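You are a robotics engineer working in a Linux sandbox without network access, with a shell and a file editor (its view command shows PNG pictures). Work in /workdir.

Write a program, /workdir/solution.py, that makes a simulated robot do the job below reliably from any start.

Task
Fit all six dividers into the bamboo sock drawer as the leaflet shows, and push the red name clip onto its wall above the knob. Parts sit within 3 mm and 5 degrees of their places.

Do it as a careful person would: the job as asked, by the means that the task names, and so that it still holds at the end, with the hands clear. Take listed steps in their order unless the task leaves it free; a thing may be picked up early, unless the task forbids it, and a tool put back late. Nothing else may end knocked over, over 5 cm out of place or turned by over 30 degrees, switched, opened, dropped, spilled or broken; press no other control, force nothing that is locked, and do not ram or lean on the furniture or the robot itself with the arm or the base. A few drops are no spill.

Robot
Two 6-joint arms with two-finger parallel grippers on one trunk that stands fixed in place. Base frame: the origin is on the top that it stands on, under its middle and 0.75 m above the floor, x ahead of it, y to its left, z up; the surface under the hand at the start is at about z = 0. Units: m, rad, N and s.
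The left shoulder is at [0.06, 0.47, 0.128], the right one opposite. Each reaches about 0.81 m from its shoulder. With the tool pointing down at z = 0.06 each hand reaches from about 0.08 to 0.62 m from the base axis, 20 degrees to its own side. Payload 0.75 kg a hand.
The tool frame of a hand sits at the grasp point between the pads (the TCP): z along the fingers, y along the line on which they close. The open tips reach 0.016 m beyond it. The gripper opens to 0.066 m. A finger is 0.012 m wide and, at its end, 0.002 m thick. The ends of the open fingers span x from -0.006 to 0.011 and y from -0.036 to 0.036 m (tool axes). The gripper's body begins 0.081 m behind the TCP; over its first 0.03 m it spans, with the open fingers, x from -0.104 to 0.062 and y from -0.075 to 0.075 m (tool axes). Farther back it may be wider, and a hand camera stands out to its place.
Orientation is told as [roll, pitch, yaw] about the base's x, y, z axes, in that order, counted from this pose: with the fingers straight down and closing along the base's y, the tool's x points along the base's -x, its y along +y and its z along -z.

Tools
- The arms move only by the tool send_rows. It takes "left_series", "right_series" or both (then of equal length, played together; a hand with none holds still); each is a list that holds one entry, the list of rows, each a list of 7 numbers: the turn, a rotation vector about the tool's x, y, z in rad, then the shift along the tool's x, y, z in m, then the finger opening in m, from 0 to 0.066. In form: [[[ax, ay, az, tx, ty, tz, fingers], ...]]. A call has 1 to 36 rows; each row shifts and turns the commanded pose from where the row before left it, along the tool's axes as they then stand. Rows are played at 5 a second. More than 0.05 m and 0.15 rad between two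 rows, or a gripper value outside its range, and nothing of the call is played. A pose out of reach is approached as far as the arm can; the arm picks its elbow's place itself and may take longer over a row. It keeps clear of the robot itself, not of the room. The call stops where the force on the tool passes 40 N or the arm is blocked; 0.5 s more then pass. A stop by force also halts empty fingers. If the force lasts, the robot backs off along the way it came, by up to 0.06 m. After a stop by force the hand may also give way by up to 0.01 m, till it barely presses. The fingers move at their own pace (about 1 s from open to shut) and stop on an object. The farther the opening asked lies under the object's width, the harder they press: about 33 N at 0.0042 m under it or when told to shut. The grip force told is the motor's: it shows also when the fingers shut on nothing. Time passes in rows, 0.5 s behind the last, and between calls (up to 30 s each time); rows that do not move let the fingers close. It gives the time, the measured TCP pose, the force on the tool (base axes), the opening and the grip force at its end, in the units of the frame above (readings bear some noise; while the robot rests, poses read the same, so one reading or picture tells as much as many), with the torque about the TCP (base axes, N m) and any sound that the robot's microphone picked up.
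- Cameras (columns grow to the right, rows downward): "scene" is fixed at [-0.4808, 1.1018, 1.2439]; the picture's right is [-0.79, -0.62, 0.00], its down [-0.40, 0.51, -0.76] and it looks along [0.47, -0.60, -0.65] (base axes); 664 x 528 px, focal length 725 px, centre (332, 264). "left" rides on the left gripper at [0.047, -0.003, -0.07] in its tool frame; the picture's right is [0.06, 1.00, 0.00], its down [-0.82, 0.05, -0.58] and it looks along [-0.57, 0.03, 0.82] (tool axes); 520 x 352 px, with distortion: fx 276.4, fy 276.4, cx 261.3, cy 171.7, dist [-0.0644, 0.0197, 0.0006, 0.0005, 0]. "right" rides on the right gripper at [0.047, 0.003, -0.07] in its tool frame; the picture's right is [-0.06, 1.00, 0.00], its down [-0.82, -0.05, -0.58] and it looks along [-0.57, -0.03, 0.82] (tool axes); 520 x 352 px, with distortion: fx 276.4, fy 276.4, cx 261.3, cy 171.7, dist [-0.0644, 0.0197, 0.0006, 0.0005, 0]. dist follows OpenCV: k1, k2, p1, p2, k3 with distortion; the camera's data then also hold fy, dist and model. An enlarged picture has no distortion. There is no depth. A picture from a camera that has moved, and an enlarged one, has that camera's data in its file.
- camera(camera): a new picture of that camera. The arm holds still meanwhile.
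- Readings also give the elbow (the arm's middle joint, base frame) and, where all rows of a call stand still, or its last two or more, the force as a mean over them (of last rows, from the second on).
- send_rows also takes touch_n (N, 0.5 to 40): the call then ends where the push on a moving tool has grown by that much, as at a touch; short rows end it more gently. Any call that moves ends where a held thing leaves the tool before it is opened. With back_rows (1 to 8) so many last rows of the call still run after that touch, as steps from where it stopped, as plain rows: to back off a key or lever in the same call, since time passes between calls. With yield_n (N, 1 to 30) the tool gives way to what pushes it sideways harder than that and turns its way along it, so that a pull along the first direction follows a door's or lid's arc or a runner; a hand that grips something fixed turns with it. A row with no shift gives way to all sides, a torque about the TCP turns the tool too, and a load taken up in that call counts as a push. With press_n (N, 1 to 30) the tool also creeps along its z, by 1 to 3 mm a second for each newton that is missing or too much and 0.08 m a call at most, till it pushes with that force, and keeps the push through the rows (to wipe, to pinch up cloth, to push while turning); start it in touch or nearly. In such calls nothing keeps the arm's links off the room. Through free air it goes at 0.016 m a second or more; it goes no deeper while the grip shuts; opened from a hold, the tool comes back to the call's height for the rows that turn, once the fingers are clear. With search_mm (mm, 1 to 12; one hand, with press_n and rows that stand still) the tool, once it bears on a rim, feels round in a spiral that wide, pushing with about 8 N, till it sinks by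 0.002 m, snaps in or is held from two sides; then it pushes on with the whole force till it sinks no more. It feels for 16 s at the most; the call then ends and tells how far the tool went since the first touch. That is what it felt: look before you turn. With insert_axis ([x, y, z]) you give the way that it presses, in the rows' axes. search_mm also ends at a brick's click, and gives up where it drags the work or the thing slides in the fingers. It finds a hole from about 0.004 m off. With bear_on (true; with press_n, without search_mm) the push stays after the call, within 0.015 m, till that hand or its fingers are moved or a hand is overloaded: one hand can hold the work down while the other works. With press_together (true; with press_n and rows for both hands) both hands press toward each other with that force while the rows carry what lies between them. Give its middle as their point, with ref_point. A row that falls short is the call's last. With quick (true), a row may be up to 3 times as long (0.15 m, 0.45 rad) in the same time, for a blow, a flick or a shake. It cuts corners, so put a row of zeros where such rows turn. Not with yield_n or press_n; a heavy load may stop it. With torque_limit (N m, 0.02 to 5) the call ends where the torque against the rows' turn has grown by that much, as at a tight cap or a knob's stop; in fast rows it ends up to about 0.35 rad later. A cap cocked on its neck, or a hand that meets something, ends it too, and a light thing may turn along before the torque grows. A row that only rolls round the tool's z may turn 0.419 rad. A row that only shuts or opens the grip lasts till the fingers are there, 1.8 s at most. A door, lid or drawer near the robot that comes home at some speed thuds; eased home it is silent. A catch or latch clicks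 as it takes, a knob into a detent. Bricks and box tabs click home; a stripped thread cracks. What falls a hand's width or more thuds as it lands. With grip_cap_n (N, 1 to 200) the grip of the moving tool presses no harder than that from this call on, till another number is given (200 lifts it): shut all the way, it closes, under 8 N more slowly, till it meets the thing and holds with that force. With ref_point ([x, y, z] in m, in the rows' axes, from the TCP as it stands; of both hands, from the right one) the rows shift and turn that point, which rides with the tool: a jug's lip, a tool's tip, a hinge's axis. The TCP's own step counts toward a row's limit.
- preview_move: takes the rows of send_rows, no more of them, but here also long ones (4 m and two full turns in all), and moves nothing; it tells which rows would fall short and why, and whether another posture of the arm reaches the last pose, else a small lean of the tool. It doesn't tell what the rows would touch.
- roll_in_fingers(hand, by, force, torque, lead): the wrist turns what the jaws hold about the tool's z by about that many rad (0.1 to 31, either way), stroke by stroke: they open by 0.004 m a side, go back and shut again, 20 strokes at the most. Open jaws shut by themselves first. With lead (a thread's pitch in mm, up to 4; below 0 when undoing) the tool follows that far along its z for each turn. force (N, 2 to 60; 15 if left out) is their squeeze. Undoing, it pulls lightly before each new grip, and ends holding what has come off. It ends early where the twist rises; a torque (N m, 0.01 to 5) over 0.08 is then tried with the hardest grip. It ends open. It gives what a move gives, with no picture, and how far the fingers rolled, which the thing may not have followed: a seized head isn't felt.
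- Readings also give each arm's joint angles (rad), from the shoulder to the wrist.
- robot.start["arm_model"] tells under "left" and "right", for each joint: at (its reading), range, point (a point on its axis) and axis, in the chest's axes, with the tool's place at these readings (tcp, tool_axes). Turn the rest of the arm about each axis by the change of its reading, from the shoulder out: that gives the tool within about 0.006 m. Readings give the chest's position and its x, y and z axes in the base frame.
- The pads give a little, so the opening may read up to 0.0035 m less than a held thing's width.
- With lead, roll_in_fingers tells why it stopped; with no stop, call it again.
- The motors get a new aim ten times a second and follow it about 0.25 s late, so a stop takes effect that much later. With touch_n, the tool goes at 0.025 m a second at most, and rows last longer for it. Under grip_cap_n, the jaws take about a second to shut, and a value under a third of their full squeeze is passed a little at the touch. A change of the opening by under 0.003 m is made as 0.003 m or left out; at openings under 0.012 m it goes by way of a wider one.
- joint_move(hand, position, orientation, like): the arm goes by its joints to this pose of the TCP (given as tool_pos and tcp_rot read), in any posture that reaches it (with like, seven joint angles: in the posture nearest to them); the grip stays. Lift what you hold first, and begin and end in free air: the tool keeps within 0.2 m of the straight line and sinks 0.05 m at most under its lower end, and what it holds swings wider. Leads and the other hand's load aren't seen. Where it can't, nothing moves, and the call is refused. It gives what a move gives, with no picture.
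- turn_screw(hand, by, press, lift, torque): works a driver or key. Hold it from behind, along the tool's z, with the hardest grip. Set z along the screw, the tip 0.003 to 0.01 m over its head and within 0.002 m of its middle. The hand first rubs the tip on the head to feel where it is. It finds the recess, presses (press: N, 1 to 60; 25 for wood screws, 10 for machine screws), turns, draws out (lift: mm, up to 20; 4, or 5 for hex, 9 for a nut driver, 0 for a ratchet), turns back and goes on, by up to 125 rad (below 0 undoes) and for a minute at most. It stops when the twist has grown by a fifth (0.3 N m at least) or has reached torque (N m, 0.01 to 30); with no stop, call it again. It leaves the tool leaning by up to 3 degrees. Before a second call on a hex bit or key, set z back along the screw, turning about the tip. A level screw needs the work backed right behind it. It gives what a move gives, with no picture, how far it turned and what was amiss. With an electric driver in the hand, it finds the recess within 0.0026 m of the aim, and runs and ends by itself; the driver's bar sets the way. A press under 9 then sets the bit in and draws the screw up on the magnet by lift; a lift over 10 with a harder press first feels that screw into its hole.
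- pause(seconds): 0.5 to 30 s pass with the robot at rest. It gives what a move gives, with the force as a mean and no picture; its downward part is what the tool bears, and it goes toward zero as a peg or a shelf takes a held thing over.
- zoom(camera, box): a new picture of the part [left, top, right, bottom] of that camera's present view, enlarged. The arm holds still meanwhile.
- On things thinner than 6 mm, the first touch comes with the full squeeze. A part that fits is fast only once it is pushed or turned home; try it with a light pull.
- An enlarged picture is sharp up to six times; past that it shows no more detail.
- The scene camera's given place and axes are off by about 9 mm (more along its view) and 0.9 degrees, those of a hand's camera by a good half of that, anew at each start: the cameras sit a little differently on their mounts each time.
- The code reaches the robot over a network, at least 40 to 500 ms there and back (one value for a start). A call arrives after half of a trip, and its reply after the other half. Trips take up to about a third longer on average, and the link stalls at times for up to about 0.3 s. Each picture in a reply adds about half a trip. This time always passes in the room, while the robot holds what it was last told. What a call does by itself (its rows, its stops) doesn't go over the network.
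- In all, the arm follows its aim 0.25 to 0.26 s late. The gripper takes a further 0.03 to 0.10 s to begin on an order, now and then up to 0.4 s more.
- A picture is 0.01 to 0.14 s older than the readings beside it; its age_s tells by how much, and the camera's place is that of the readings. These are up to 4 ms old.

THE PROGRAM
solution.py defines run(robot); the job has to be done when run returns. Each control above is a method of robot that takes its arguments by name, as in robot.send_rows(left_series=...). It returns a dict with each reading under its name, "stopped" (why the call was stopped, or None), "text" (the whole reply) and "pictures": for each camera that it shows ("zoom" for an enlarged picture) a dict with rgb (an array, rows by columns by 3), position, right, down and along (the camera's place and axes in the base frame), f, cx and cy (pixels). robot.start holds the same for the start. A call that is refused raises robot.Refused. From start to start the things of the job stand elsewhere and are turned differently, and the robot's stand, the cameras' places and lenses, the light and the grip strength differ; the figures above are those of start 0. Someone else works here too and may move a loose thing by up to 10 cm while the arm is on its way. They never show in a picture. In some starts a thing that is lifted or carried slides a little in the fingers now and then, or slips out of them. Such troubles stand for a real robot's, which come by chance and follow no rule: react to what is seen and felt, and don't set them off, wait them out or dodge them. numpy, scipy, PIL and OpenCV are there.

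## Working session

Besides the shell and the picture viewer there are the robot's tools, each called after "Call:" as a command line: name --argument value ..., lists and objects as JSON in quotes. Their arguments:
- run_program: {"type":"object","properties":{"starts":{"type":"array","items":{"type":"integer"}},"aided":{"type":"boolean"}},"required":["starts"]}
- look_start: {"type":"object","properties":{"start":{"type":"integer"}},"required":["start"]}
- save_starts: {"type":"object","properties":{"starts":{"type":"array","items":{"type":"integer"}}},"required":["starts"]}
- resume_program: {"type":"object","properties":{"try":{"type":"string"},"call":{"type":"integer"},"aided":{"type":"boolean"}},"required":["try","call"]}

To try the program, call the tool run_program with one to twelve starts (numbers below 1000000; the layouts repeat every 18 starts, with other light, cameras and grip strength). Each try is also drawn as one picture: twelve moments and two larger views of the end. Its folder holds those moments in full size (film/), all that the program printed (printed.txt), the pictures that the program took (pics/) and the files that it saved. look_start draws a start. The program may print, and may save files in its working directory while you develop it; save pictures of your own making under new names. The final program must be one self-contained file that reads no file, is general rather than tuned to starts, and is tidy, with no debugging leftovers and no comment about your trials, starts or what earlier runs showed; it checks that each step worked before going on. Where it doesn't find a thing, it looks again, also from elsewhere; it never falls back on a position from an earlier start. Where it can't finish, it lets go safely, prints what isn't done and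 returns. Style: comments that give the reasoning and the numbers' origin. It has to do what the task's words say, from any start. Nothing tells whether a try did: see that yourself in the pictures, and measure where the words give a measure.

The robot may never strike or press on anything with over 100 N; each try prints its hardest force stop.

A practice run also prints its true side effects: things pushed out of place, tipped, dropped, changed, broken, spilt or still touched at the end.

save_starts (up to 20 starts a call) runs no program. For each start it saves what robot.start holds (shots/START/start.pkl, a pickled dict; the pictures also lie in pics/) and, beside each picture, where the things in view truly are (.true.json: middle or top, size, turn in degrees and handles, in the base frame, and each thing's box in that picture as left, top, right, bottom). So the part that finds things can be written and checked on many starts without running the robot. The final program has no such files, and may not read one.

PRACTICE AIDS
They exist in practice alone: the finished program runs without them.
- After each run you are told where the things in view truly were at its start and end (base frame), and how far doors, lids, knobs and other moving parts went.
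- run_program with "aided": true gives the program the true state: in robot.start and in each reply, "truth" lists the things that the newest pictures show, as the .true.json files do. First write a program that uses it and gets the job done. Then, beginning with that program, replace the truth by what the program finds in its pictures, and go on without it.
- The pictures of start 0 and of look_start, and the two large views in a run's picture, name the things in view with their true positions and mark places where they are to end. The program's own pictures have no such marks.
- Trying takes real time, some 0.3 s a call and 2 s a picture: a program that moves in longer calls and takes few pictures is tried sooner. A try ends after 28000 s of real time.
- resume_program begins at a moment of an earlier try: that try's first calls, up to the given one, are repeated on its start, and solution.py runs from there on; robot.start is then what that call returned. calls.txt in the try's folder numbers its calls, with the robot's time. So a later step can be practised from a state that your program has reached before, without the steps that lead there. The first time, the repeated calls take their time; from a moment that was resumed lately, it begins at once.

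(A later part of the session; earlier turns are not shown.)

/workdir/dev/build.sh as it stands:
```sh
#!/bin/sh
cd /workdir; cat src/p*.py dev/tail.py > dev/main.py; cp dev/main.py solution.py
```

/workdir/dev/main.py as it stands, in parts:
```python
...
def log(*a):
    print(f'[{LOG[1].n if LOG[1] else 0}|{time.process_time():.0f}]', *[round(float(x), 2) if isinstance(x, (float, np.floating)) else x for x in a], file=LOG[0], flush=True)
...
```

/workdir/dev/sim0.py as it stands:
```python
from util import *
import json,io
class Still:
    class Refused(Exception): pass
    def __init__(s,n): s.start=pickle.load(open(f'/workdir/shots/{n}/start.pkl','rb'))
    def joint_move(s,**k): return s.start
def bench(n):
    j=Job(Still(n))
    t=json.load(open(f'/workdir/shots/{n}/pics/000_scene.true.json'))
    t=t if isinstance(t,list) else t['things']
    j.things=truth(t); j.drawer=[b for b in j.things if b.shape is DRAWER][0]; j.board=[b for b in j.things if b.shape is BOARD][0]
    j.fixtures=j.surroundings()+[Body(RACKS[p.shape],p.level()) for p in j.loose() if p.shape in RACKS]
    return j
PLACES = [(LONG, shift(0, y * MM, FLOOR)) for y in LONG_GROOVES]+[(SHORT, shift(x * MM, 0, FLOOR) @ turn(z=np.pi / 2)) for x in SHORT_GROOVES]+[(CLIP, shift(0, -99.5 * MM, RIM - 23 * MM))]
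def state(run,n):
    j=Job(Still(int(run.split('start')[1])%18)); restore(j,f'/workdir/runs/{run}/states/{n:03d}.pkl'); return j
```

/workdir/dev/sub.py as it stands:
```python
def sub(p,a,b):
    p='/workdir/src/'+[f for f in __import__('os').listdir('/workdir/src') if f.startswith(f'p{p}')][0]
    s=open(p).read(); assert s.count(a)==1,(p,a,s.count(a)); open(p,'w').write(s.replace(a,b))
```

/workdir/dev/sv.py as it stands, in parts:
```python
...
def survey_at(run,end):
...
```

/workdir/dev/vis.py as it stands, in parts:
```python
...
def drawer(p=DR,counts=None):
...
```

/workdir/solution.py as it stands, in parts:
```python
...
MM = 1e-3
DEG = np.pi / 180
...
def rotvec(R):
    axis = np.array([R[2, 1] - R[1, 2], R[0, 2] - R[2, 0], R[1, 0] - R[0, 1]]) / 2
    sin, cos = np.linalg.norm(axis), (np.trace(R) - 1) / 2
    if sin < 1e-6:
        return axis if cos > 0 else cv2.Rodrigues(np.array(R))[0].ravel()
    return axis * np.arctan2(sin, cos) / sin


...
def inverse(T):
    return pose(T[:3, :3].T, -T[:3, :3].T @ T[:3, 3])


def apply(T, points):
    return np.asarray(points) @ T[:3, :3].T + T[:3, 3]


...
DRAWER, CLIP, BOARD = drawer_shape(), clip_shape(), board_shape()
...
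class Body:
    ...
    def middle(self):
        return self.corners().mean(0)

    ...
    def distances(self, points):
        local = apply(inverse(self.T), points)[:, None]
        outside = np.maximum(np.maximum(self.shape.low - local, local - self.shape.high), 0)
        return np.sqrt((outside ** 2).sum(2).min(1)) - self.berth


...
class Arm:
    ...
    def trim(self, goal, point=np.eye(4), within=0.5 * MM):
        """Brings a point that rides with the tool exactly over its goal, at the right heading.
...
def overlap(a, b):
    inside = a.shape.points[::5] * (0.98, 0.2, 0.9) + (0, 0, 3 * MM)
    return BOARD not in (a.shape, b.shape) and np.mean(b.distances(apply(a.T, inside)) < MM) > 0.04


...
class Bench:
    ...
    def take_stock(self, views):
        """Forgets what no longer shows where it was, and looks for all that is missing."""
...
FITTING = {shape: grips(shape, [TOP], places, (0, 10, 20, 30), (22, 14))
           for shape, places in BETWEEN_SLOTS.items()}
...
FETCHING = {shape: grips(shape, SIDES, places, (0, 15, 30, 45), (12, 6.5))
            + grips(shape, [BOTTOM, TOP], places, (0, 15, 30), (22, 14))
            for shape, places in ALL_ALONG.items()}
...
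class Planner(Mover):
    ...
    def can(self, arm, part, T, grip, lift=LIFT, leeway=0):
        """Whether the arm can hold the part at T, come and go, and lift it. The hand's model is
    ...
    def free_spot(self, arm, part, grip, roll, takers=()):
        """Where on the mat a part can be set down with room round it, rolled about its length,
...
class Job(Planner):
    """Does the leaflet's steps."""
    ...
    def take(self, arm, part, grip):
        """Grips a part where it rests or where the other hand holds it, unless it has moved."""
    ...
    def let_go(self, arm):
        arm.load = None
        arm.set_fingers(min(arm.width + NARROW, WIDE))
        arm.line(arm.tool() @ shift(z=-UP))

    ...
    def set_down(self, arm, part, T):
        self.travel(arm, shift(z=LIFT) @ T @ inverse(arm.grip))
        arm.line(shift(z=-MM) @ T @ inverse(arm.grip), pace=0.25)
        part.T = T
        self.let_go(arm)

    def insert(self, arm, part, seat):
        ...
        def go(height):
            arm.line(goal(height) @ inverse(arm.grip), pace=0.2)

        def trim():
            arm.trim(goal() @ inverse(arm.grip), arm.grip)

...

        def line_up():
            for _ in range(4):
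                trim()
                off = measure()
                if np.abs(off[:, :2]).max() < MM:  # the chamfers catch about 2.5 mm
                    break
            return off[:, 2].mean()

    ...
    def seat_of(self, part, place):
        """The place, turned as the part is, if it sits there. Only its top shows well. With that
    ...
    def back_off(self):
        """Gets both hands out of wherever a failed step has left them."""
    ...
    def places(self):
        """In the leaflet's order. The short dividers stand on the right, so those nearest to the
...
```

```bash
cd /workdir/dev && cat sv.py; python3 - <<'E'
from sub import sub
sub(5,"""    inside = a.shape.points[::5] * (0.98, 0.2, 0.9) + (0, 0, 3 * MM)
    return BOARD not in (a.shape, b.shape) and np.mean(b.distances(apply(a.T, inside)) < MM) > 0.04
""",'''    """Whether the middle plane of a cuts b. The clip is let off: it may straddle things."""
    inside = apply(a.T, a.shape.points[::5] * (0.98, 0.2, 0.9) + (0, 0, 3 * MM))
    return not {BOARD, CLIP} & {a.shape, b.shape} and np.mean(b.distances(inside) < MM) > 0.04
''')
sub(8,"""            line_up()
            go(-MM)
        self.let_go(arm)""","""            line_up()
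            go(-MM)
            trim()
        self.let_go(arm)""")
E
./build.sh; cp ../final_v17.py ../solution.py; ls ../runs/022_start61/states
```

```text
"""Rebuilds the views of a later survey from a try's record."""
from sim0 import *
import glob,os,io
def survey_at(run,end):
    ns=sorted(int(os.path.basename(p)[:-4]) for p in glob.glob(f'/workdir/runs/{run}/states/*.pkl'))
    n=max(k for k in ns if k<end-20)
    R=Replay(run); j=main.JOB[0]=Job(R); restore(j,f'/workdir/runs/{run}/states/{n:03d}.pkl'); R.n=n; main.show=lambda *a:None
    over,close=[],[]
    while R.n<end:
        e=R.L[R.n+1]
        if e[1] in('zoom','camera'):
            c=e[2]['camera']; a=next((a for a in j.arms if a.side==c),None); (close if a else over).append(j.view(a))
        else:
            R.n+=1; r=R.reply(R.n)
            if 'refused' not in r:
                for a in j.arms: a.read(r)
    return j,[without_arms(over)]+close
def picture(j,V,body,path='/tmp/v.png',n=6):
    c=[]
    for v in V:
        o=v.outline([body],j.things+[body])
        if len(o.points)>10:
            lo,hi=o.pixels.min(0),o.pixels.max(0); m=(lo+hi)/2; k=min(400/(max(hi-lo)+40),4)
            im=cv2.warpAffine(v.rgb,np.array([[k,0,210-k*m[0]],[0,k,210-k*m[1]]]),(420,420),flags=cv2.INTER_CUBIC)
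            gap,w,_=v.match(o,2)
            for p,g,a in zip(o.pixels,gap,w): cv2.circle(im,tuple(np.round((p-m)*k+210).astype(int)),1,(0,0,255) if a>0 and abs(g)<1 else (255,0,255),-1)
            c.append((-len(o.points),im))
    c=[im for _,im in sorted(c,key=lambda x:x[0])][:n]; c+=[np.zeros((420,420,3),np.uint8)]*(n-len(c))
    cv2.imwrite(path,np.vstack([np.hstack(c[i:i+3]) for i in range(0,n,3)])[...,::-1])
if __name__=='__main__':
    j,V=survey_at(sys.argv[1],int(sys.argv[2])); old=list(j.things); j.take_stock(V)
    fit=j.fit(V,(2,2))
    print([(NAMES[b.shape][:2],round(fit.share(b),2),round(fit.evidence(b),1)) for b in j.things])
    new=[b for b in j.things if b not in old]
    if new: picture(j,V,new[0])
038.pkl
047.pkl
156.pkl
```

```bash
cd /workdir/dev && cat > t42.py <<'E'
from sv import *
for run,end in (('022_start61',232),('022_start67',195),('022_start69',204),('022_start71',183)):
    j,V=survey_at(run,end); j.things=[b for b in j.things if b.shape is not CLIP]; t=time.time()
    main.log=lambda *a:a[0]=='add' and print(*a,end=' ')
    j.take_stock(V); place=list(j.places())[-1][1]
    print([(j.seat_of(b,place) is not None,apply(inverse(j.drawer.T@place),b.middle())/MM) for b in j.things if b.shape is CLIP],round(time.time()-t))
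E
python3 t42.py; cat > mode_clip.py <<'E'
_places = Job.places
Job.places = lambda self: list(_places(self))[-1:]
_fill = Job.fill
def fill(self, shape, place):
    """Lays the clip on its side (or back), forgets it, and lets the program find and fit it."""
    clip = next(b for b in self.things if b.shape is CLIP); arm = self.arms[0]
    n = int(abs(self.drawer.T[0, 3]) * 1e5); k = n % 2 * 2 - 1
    slant = [g for _, g in FETCHING[CLIP] if 0.6 < abs(g[2, 2]) < 0.8 and abs(g[1, 0]) > .9]
    def move(grips, rolls, takers):
        for grip in grips:
            if (clip.T @ inverse(grip))[2, 2] < -.4 and self.can(arm, clip, clip.T, grip):
                for r in rolls:
                    T = self.free_spot(arm, clip, grip, r, takers)
                    if T is not None:
                        self.take(arm, clip, grip); self.set_down(arm, clip, T)
                        log('LAID', clip.middle() / MM, rotvec(T[:3, :3]) / DEG); return
    try:
        move([g for _, g in FITTING[CLIP] + FETCHING[CLIP]], [0], [(arm, g) for g in slant if g[2, 2] < 0])
        move(slant, [k * np.pi / 2, -k * np.pi / 2], [(arm, g) for g in slant if g[2, 2] > 0] if n % 3 == 0 else ())
        if n % 3 == 0: move(slant, [np.pi], ())
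    except Trouble as t: print('test', t); self.back_off()
    if not arm.load: self.things.remove(clip)
    return _fill(self, shape, place)
Job.fill = fill
E
./build.sh; cat mode_clip.py >> ../solution.py
```

```text
add name clip 0.9062920078609757 [392.91 -43.05  70.95] [-0.36  0.29 -5.5 ] [(True, array([-1.94,  0.36, 13.37]))] 59
add name clip 0.8204365066500573 [311.52 200.26  71.11] [   0.18   -0.71 -160.05] [(True, array([ 0.54,  0.42, 13.44]))] 75
add name clip 0.8757440294982162 [351.41 144.87  71.06] [-0.23  0.1  93.7 ] [(True, array([ 0.64,  0.36, 13.53]))] 62
add name clip 0.8652139444589111 [250.32  78.9   70.92] [ -0.22  -0.1  -87.31] [(True, array([-0.45, -0.21, 13.34]))] 67
```

Call:
run_program --starts '[60,61,63,65,68]' --aided true

```text
start 60: the program ran to its end; ended at 317 s after 161 calls; force stops 0; side effects: none; picture: runs/023_start60/film.png
truly, at the start (base frame, m): bamboo sock drawer middle [0.397, 0.16, 0.045], turned -90.0 degrees; long divider middle [0.392, 0.44, 0.038], turned 0.0 degrees; long divider middle [0.392, 0.385, 0.038], turned 0.0 degrees; short divider middle [0.352, -0.065, 0.038], turned 0.0 degrees; short divider middle [0.352, -0.11, 0.038], turned 0.0 degrees; short divider middle [0.352, -0.155, 0.038], turned 0.0 degrees; short divider middle [0.352, -0.2, 0.038], turned 0.0 degrees; red name clip middle [0.472, 0.513, 0.022], turned 166.0 degrees; grey work board middle [0.392, 0.16, 0.01], turned -90.0 degrees
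truly, at the end (base frame, m): bamboo sock drawer middle [0.397, 0.16, 0.045], turned -90.0 degrees; long divider middle [0.392, 0.44, 0.038], turned 0.0 degrees; long divider middle [0.392, 0.385, 0.038], turned 0.0 degrees; short divider middle [0.352, -0.065, 0.038], turned 0.0 degrees; short divider middle [0.352, -0.11, 0.038], turned 0.0 degrees; short divider middle [0.352, -0.155, 0.038], turned 0.0 degrees; short divider middle [0.352, -0.2, 0.038], turned 0.0 degrees; red name clip middle [0.307, 0.159, 0.071], turned -90.0 degrees; sponge middle [0.26, -0.52, 0.016]; grey work board middle [0.392, 0.16, 0.01], turned -90.0 degrees; base tier left door middle [0.331, 0.637, 0.121], turned to 0.0 degrees (shut 0.0, open 150.0); base tier front snap bead middle [0.44, 0.639, 0.217], slid to 0.0 (shut 0.0, open 0.004); base tier door frame middle [0.44, 0.637, 0.096], turned to 90.0 degrees (shut 0.0, open 90.0)
truly, parts that move: base tier front snap bead slides from 0 (shut) to 4 (open) mm: 0 at the start, 0 to 0 on the way, 0 at the end; base tier left door turns from 0 (shut) to 150 (open) degrees: 0 at the start, 0 to 0 on the way, 0 at the end; base tier door frame turns from 0 (shut) to 90 (open) degrees: 90 at the start, 90 to 90 on the way, 90 at the end; base tier right door turns from 0 (shut) to 150 (open) degrees: 0 at the start, 0 to 0 on the way, 0 at the end
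name clip: it is not to be seen
Not done: 2 x long divider not fitted.
Not done: 4 x short divider not fitted.

start 61: the program ran to its end; ended at 451 s after 204 calls; force stops 0; side effects: none; picture: runs/023_start61/film.png
truly, at the start (base frame, m): bamboo sock drawer middle [0.395, 0.058, 0.045], turned -5.0 degrees; long divider middle [0.392, 0.39, 0.038], turned 0.0 degrees; long divider middle [0.392, 0.335, 0.038], turned 0.0 degrees; short divider middle [0.352, -0.115, 0.038], turned 0.0 degrees; short divider middle [0.352, -0.16, 0.038], turned 0.0 degrees; short divider middle [0.352, -0.205, 0.038], turned 0.0 degrees; short divider middle [0.352, -0.25, 0.038], turned 0.0 degrees; red name clip middle [0.451, 0.463, 0.022], turned 138.0 degrees; grey work board middle [0.392, 0.11, 0.01], turned -90.0 degrees; sock drawer leaflet middle [0.704, 0.11, 0.133], turned -90.0 degrees
truly, at the end (base frame, m): bamboo sock drawer middle [0.395, 0.058, 0.045], turned -5.0 degrees; long divider middle [0.392, 0.39, 0.038], turned 0.0 degrees; long divider middle [0.392, 0.335, 0.038], turned 0.0 degrees; short divider middle [0.352, -0.115, 0.038], turned 0.0 degrees; short divider middle [0.352, -0.16, 0.038], turned 0.0 degrees; short divider middle [0.352, -0.205, 0.038], turned 0.0 degrees; short divider middle [0.352, -0.25, 0.038], turned 0.0 degrees; red name clip middle [0.388, -0.032, 0.071], turned 175.0 degrees; base tier left door middle [0.331, 0.587, 0.121], turned to 0.0 degrees (shut 0.0, open 150.0); base tier door frame middle [0.44, 0.587, 0.096], turned to 90.0 degrees (shut 0.0, open 90.0); grey work board middle [0.392, 0.11, 0.01], turned -90.0 degrees; base tier right door middle [0.549, 0.587, 0.121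], turned to 0.0 degrees (shut 0.0, open 150.0)
truly, parts that move: base tier door frame turns from 0 (shut) to 90 (open) degrees: 90 at the start, 90 to 90 on the way, 90 at the end; base tier left door turns from 0 (shut) to 150 (open) degrees: 0 at the start, 0 to 0 on the way, 0 at the end; base tier right door turns from 0 (shut) to 150 (open) degrees: 0 at the start, 0 to 0 on the way, 0 at the end; base tier left side panel turns from 0 (shut) to 90 (open) degrees: 90 at the start, 90 to 90 on the way, 90 at the end; base tier right side panel turns from 0 (shut) to 90 (open) degrees: 90 at the start, 90 to 90 on the way, 90 at the end; base tier front snap bead slides from 0 (shut) to 4 (open) mm: 0 at the start, 0 to 0 on the way, 0 at the end
name clip: it is not to be seen
Not done: 2 x long divider not fitted.
Not done: 4 x short divider not fitted.

start 63: the program ran to its end; ended at 598 s after 241 calls; force stops 0; side effects: none; picture: runs/023_start63/film.png
truly, at the start (base frame, m): bamboo sock drawer middle [0.371, 0.16, 0.045], turned 45.0 degrees; long divider middle [0.392, 0.44, 0.038], turned 0.0 degrees; long divider middle [0.392, 0.385, 0.038], turned 0.0 degrees; short divider middle [0.352, -0.065, 0.038], turned 0.0 degrees; short divider middle [0.352, -0.11, 0.038], turned 0.0 degrees; short divider middle [0.352, -0.155, 0.038], turned 0.0 degrees; short divider middle [0.352, -0.2, 0.038], turned 0.0 degrees; red name clip middle [0.466, 0.533, 0.022], turned 114.0 degrees; grey work board middle [0.392, 0.16, 0.01], turned -90.0 degrees
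truly, at the end (base frame, m): bamboo sock drawer middle [0.371, 0.16, 0.045], turned 45.0 degrees; long divider middle [0.392, 0.44, 0.038], turned 0.0 degrees; long divider middle [0.392, 0.385, 0.038], turned 0.0 degrees; short divider middle [0.352, -0.065, 0.038], turned 0.0 degrees; short divider middle [0.352, -0.11, 0.038], turned 0.0 degrees; short divider middle [0.352, -0.155, 0.038], turned 0.0 degrees; short divider middle [0.352, -0.2, 0.038], turned 0.0 degrees; red name clip middle [0.435, 0.097, 0.071], turned -135.0 degrees; sponge middle [0.26, -0.52, 0.016]; grey work board middle [0.392, 0.16, 0.01], turned -90.0 degrees; base tier left door middle [0.331, 0.637, 0.121], turned to 0.0 degrees (shut 0.0, open 150.0); base tier front snap bead middle [0.44, 0.639, 0.217], slid to 0.0 (shut 0.0, open 0.004); base tier door frame middle [0.44, 0.637, 0.096], turned to 90.0 degrees (shut 0.0, open 90.0); marker pen middle [0.35, -0.72, 0.009], turned -15.0 degrees
truly, parts that move: base tier front snap bead slides from 0 (shut) to 4 (open) mm: 0 at the start, 0 to 0 on the way, 0 at the end; base tier left door turns from 0 (shut) to 150 (open) degrees: 0 at the start, 0 to 0 on the way, 0 at the end; base tier door frame turns from 0 (shut) to 90 (open) degrees: 90 at the start, 90 to 90 on the way, 90 at the end; base tier right door turns from 0 (shut) to 150 (open) degrees: 0 at the start, 0 to 0 on the way, 0 at the end; base tier right side panel turns from 0 (shut) to 90 (open) degrees: 90 at the start, 90 to 90 on the way, 90 at the end; base tier left side panel turns from 0 (shut) to 90 (open) degrees: 90 at the start, 90 to 90 on the way, 90 at the end
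name clip: it is not to be seen
name clip: the name clip is not where it should be
Not done: 2 x long divider not fitted.
Not done: 4 x short divider not fitted.

start 65: the program ran to its end; ended at 442 s after 184 calls; force stops 0; side effects: none; picture: runs/023_start65/film.png
truly, at the start (base frame, m): bamboo sock drawer middle [0.38, 0.164, 0.045], turned 123.0 degrees; long divider middle [0.392, 0.44, 0.038], turned 0.0 degrees; long divider middle [0.392, 0.385, 0.038], turned 0.0 degrees; short divider middle [0.352, -0.065, 0.038], turned 0.0 degrees; short divider middle [0.352, -0.11, 0.038], turned 0.0 degrees; short divider middle [0.352, -0.155, 0.038], turned 0.0 degrees; short divider middle [0.352, -0.2, 0.038], turned 0.0 degrees; red name clip middle [0.421, 0.559, 0.022], turned -82.0 degrees; grey work board middle [0.392, 0.16, 0.01], turned -90.0 degrees; sock drawer leaflet middle [0.704, 0.16, 0.133], turned -90.0 degrees
truly, at the end (base frame, m): bamboo sock drawer middle [0.38, 0.164, 0.045], turned 123.0 degrees; long divider middle [0.392, 0.44, 0.038], turned 0.0 degrees; long divider middle [0.392, 0.385, 0.038], turned 0.0 degrees; short divider middle [0.352, -0.065, 0.038], turned 0.0 degrees; short divider middle [0.352, -0.11, 0.038], turned 0.0 degrees; short divider middle [0.352, -0.155, 0.038], turned 0.0 degrees; short divider middle [0.352, -0.2, 0.038], turned 0.0 degrees; red name clip middle [0.455, 0.214, 0.071], turned 124.0 degrees; sponge middle [0.26, -0.52, 0.016]; grey work board middle [0.392, 0.16, 0.01], turned -90.0 degrees; base tier left door middle [0.331, 0.637, 0.121], turned to 0.0 degrees (shut 0.0, open 150.0); base tier door frame middle [0.44, 0.637, 0.096], turned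 to 90.0 degrees (shut 0.0, open 90.0)
truly, parts that move: base tier left door turns from 0 (shut) to 150 (open) degrees: 0 at the start, 0 to 0 on the way, 0 at the end; base tier door frame turns from 0 (shut) to 90 (open) degrees: 90 at the start, 90 to 90 on the way, 90 at the end; base tier right door turns from 0 (shut) to 150 (open) degrees: 0 at the start, 0 to 0 on the way, 0 at the end; base tier front snap bead slides from 0 (shut) to 4 (open) mm: 0 at the start, 0 to 0 on the way, 0 at the end; base tier left side panel turns from 0 (shut) to 90 (open) degrees: 90 at the start, 90 to 90 on the way, 90 at the end; base tier right side panel turns from 0 (shut) to 90 (open) degrees: 90 at the start, 90 to 90 on the way, 90 at the end
name clip: it is not to be seen
Not done: 2 x long divider not fitted.
Not done: 4 x short divider not fitted.

start 68: the program ran to its end; ended at 297 s after 160 calls; force stops 0; side effects: none; picture: runs/023_start68/film.png
truly, at the start (base frame, m): bamboo sock drawer middle [0.36, 0.142, 0.045], turned 178.0 degrees; long divider middle [0.392, 0.44, 0.038], turned 0.0 degrees; long divider middle [0.392, 0.385, 0.038], turned 0.0 degrees; short divider middle [0.352, -0.065, 0.038], turned 0.0 degrees; short divider middle [0.352, -0.11, 0.038], turned 0.0 degrees; short divider middle [0.352, -0.155, 0.038], turned 0.0 degrees; short divider middle [0.352, -0.2, 0.038], turned 0.0 degrees; red name clip middle [0.359, 0.528, 0.022], turned -18.0 degrees; grey work board middle [0.392, 0.16, 0.01], turned -90.0 degrees; sock drawer leaflet middle [0.704, 0.16, 0.133], turned -90.0 degrees
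truly, at the end (base frame, m): bamboo sock drawer middle [0.36, 0.142, 0.045], turned 178.0 degrees; long divider middle [0.392, 0.44, 0.038], turned 0.0 degrees; long divider middle [0.392, 0.385, 0.038], turned 0.0 degrees; short divider middle [0.352, -0.065, 0.038], turned 0.0 degrees; short divider middle [0.352, -0.11, 0.038], turned 0.0 degrees; short divider middle [0.352, -0.155, 0.038], turned 0.0 degrees; short divider middle [0.352, -0.2, 0.038], turned 0.0 degrees; red name clip middle [0.363, 0.232, 0.071], turned -2.0 degrees; sponge middle [0.26, -0.52, 0.016]; grey work board middle [0.392, 0.16, 0.01], turned -90.0 degrees; base tier left door middle [0.331, 0.637, 0.121], turned to 0.0 degrees (shut 0.0, open 150.0); base tier door frame middle [0.44, 0.637, 0.096], turned to 90.0 degrees (shut 0.0, open 90.0); base tier right door middle [0.549, 0.637, 0.121], turned to 0.0 degrees (shut 0.0, open 150.0)
truly, parts that move: base tier left door turns from 0 (shut) to 150 (open) degrees: 0 at the start, 0 to 0 on the way, 0 at the end; base tier door frame turns from 0 (shut) to 90 (open) degrees: 90 at the start, 90 to 90 on the way, 90 at the end; base tier right door turns from 0 (shut) to 150 (open) degrees: 0 at the start, 0 to 0 on the way, 0 at the end; base tier left side panel turns from 0 (shut) to 90 (open) degrees: 90 at the start, 90 to 90 on the way, 90 at the end; base tier front snap bead slides from 0 (shut) to 4 (open) mm: 0 at the start, 0 to 0 on the way, 0 at the end
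name clip: it is not to be seen
Not done: 2 x long divider not fitted.
Not done: 4 x short divider not fitted.
```

```bash
cd /workdir && cp final_v17.py solution.py; for d in runs/023_*; do echo $d; grep -E 'LAID|TROUBLE|== .* has|add name|moved' $d/log.txt | cut -c1-130 | head -24;  grep ' ends' $d/log.txt| tail -4 | sed 's/.*ends//; s/grip.*//' | tr '\n' ' '; echo; done
```

```text
runs/023_start60
[38|7] add name clip 0.75 [468.9 526.   21.5] [  0.3  -0.  -13.8]
[52|29] LAID [238.4 263.7  21.5] [ -0.    0.  -90.1]
[52|32] TROUBLE it is not to be seen
[93|37] add name clip 0.83 [239.4 263.7  22.2] [-0.4 -0.4 90.4]
[104|38] == name clip left has [x1 z27 dir [  0   0 -99] cl y c-] fit 
 [ 0.6 -0.3  0.4  0.6 -0.4  1. ]   [-0.5 -0.4  0.7 -0.5 -0.4  0.8]   [ 0.4 -0.3  0.4  0.4 -0.4  0. ]   [ 0.5 -0.4  0.3  0.5 -0.4  0.1]  
runs/023_start61
[38|7] add name clip 0.91 [464.6 450.   21.5] [  0.    0.1 136.2]
[54|28] LAID [252.7 249.5  21.5] [ -0.   -0.  -90.7]
[69|29] LAID [239.6 249.7  17.6] [ 69.  -69.8 -69.8]
[69|29] TROUBLE it is not to be seen
[108|55] add name clip 0.9 [237.5 248.3  17.8] [-70.3 -68.9  68.1]
[120|57] == name clip left has [x0 z7 dir [ 0 86 50] cl x c-] pass [x0 z28 dir [   0    0 -100] cl y c-]
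[136|59] == name clip right has [x0 z28 dir [  0   0 -99] cl y c-] fit 
 [ 0.3 -0.3  1.3  0.3 -0.4  0.7]   [ 0.4 -0.3  0.6  0.4 -0.6  0.6]   [ 0.2 -0.4  0.5  0.2 -0.3  0.1]   [ 0.3 -0.2  0.3  0.3 -0.3  0.3]  
runs/023_start63
[38|8] add name clip 0.56 [473.3 552.7  21.5] [ -0.2   0.1 -65.4]
[38|47] add name clip 0.69 [472.7 552.7  21. ] [ -3.5   1.8 -65.5]
[51|48] LAID [250.6 327.7  21.5] [ -0.    0.  -44.4]
[68|48] LAID [241.2 317.5  17.5] [ -41.2 -101.3  101.3]
[68|49] TROUBLE it is not to be seen
[107|74] add name clip 0.94 [239.9 319.2  17.7] [ 85.6 -35.8 -35.2]
[110|78] TROUBLE the name clip is not where it should be
[149|119] add name clip 0.94 [316.9 352.8  18. ] [-49.3 -97.1  93.6]
[159|123] == name clip left has [x0 z13 dir [ 0 99  0] cl z c-] set down 
[175|124] == name clip left has [x0 z20 dir [  0  70 -70] cl x c-] set down 
[189|125] == name clip left has [x3 z26 dir [-25   0 -96] cl y c-] fit 
 [-0.2 -0.6  0.4 -0.2 -0.5  0.5]   [ 0.5 -0.2  1.2  0.5 -0.7  1.6]   [ 0.4 -0.   0.4  0.4 -0.3  0.6]   [ 0.2  0.1  0.3  0.2 -0.3  0.3]  
runs/023_start65
[38|7] add name clip 0.79 [438.8 558.6  21.5] [ -0.   0. -81.]
[53|27] LAID [254.9  40.3  21.5] [  0.    0.  134.4]
[67|27] LAID [245.7  31.2  17.6] [ 84.8 -35.6 -35.6]
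[67|27] TROUBLE it is not to be seen
[107|51] add name clip 0.86 [244.7  29.6  18.4] [ -42.6 -100.8  100.2]
[118|55] == name clip left has [x0 z27 dir [  0  70 -70] cl x c+] set down 
[131|55] == name clip left has [x0 z26 dir [  0   0 -99] cl y c-] fit 
 [0.5 0.4 0.4 0.5 0.4 0.7]   [0.1 0.2 0.4 0.1 0.3 0.7]   [-0.3  0.2  0.7 -0.3  0.4  0.4]   [-0.1  0.1  0.5 -0.1  0.4  0.5]  
runs/023_start68
[38|7] add name clip 0.79 [329.1 540.3  21.5] [  0.    0.1 163.4]
[51|28] LAID [332.6 531.8  21.5] [-0.   0.  91.1]
[51|29] TROUBLE it is not to be seen
[90|33] add name clip 0.84 [331.3 532.4  21.6] [ -0.    0.1 -88.6]
[105|34] == name clip left has [x-1 z28 dir [  0   0 -99] cl y c-] fit 
 [-0.2  0.1  0.5 -0.3  0.4  0.4]   [-0.6  0.2  0.4 -0.6  0.5  0.2]   [-0.5  0.3  0.3 -0.5  0.4  0.2]   [-0.5  0.2  0.3 -0.5  0.4  0.2]  
```

```bash
cd /workdir && dev/build.sh && rm -rf src_v18 && cp -r src src_v18
```

```text
(no output)
```

Call:
resume_program --try "013_start5" --call 48

```text
start 5: the program ran to its end; ended at 1211 s after 516 calls; force stops 0; side effects: none; picture: runs/024_start5/film.png
truly, at the start (base frame, m): bamboo sock drawer middle [0.413, 0.15, 0.045], turned -81.0 degrees; long divider middle [0.392, 0.44, 0.038], turned 0.0 degrees; long divider middle [0.392, 0.385, 0.038], turned 0.0 degrees; short divider middle [0.352, -0.065, 0.038], turned 0.0 degrees; short divider middle [0.352, -0.11, 0.038], turned 0.0 degrees; short divider middle [0.352, -0.155, 0.038], turned 0.0 degrees; short divider middle [0.352, -0.2, 0.038], turned 0.0 degrees; red name clip middle [0.426, 0.476, 0.022], turned -13.0 degrees; grey work board middle [0.392, 0.16, 0.01], turned -90.0 degrees
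truly, at the end (base frame, m): bamboo sock drawer middle [0.413, 0.15, 0.045], turned -81.0 degrees; long divider middle [0.391, 0.146, 0.05], turned -81.0 degrees; long divider middle [0.454, 0.157, 0.05], turned -81.0 degrees; short divider middle [0.408, 0.243, 0.05], turned -170.0 degrees; short divider middle [0.418, 0.183, 0.05], turned -171.0 degrees; short divider middle [0.428, 0.121, 0.05], turned -171.0 degrees; short divider middle [0.439, 0.061, 0.05], turned 10.0 degrees; red name clip middle [0.325, 0.136, 0.071], turned -81.0 degrees; sponge middle [0.26, -0.52, 0.016]; grey work board middle [0.392, 0.16, 0.01], turned -90.0 degrees; base tier left door middle [0.314, 0.632, 0.121], turned to 0.0 degrees (shut 0.0, open 150.0); base tier door frame middle [0.423, 0.631, 0.096], turned to 90.0 degrees (shut 0.0, open 90.0); base tier right door middle [0.532, 0.629, 0.121], turned to 0.0 degrees (shut 0.0, open 150.0)
truly, parts that move: base tier left door turns from 0 (shut) to 150 (open) degrees: 0 at the start, 0 to 0 on the way, 0 at the end; base tier door frame turns from 0 (shut) to 90 (open) degrees: 90 at the start, 90 to 90 on the way, 90 at the end; base tier right door turns from 0 (shut) to 150 (open) degrees: 0 at the start, 0 to 0 on the way, 0 at the end; base tier front snap bead slides from 0 (shut) to 4 (open) mm: 0 at the start, 0 to 0 on the way, 0 at the end
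```

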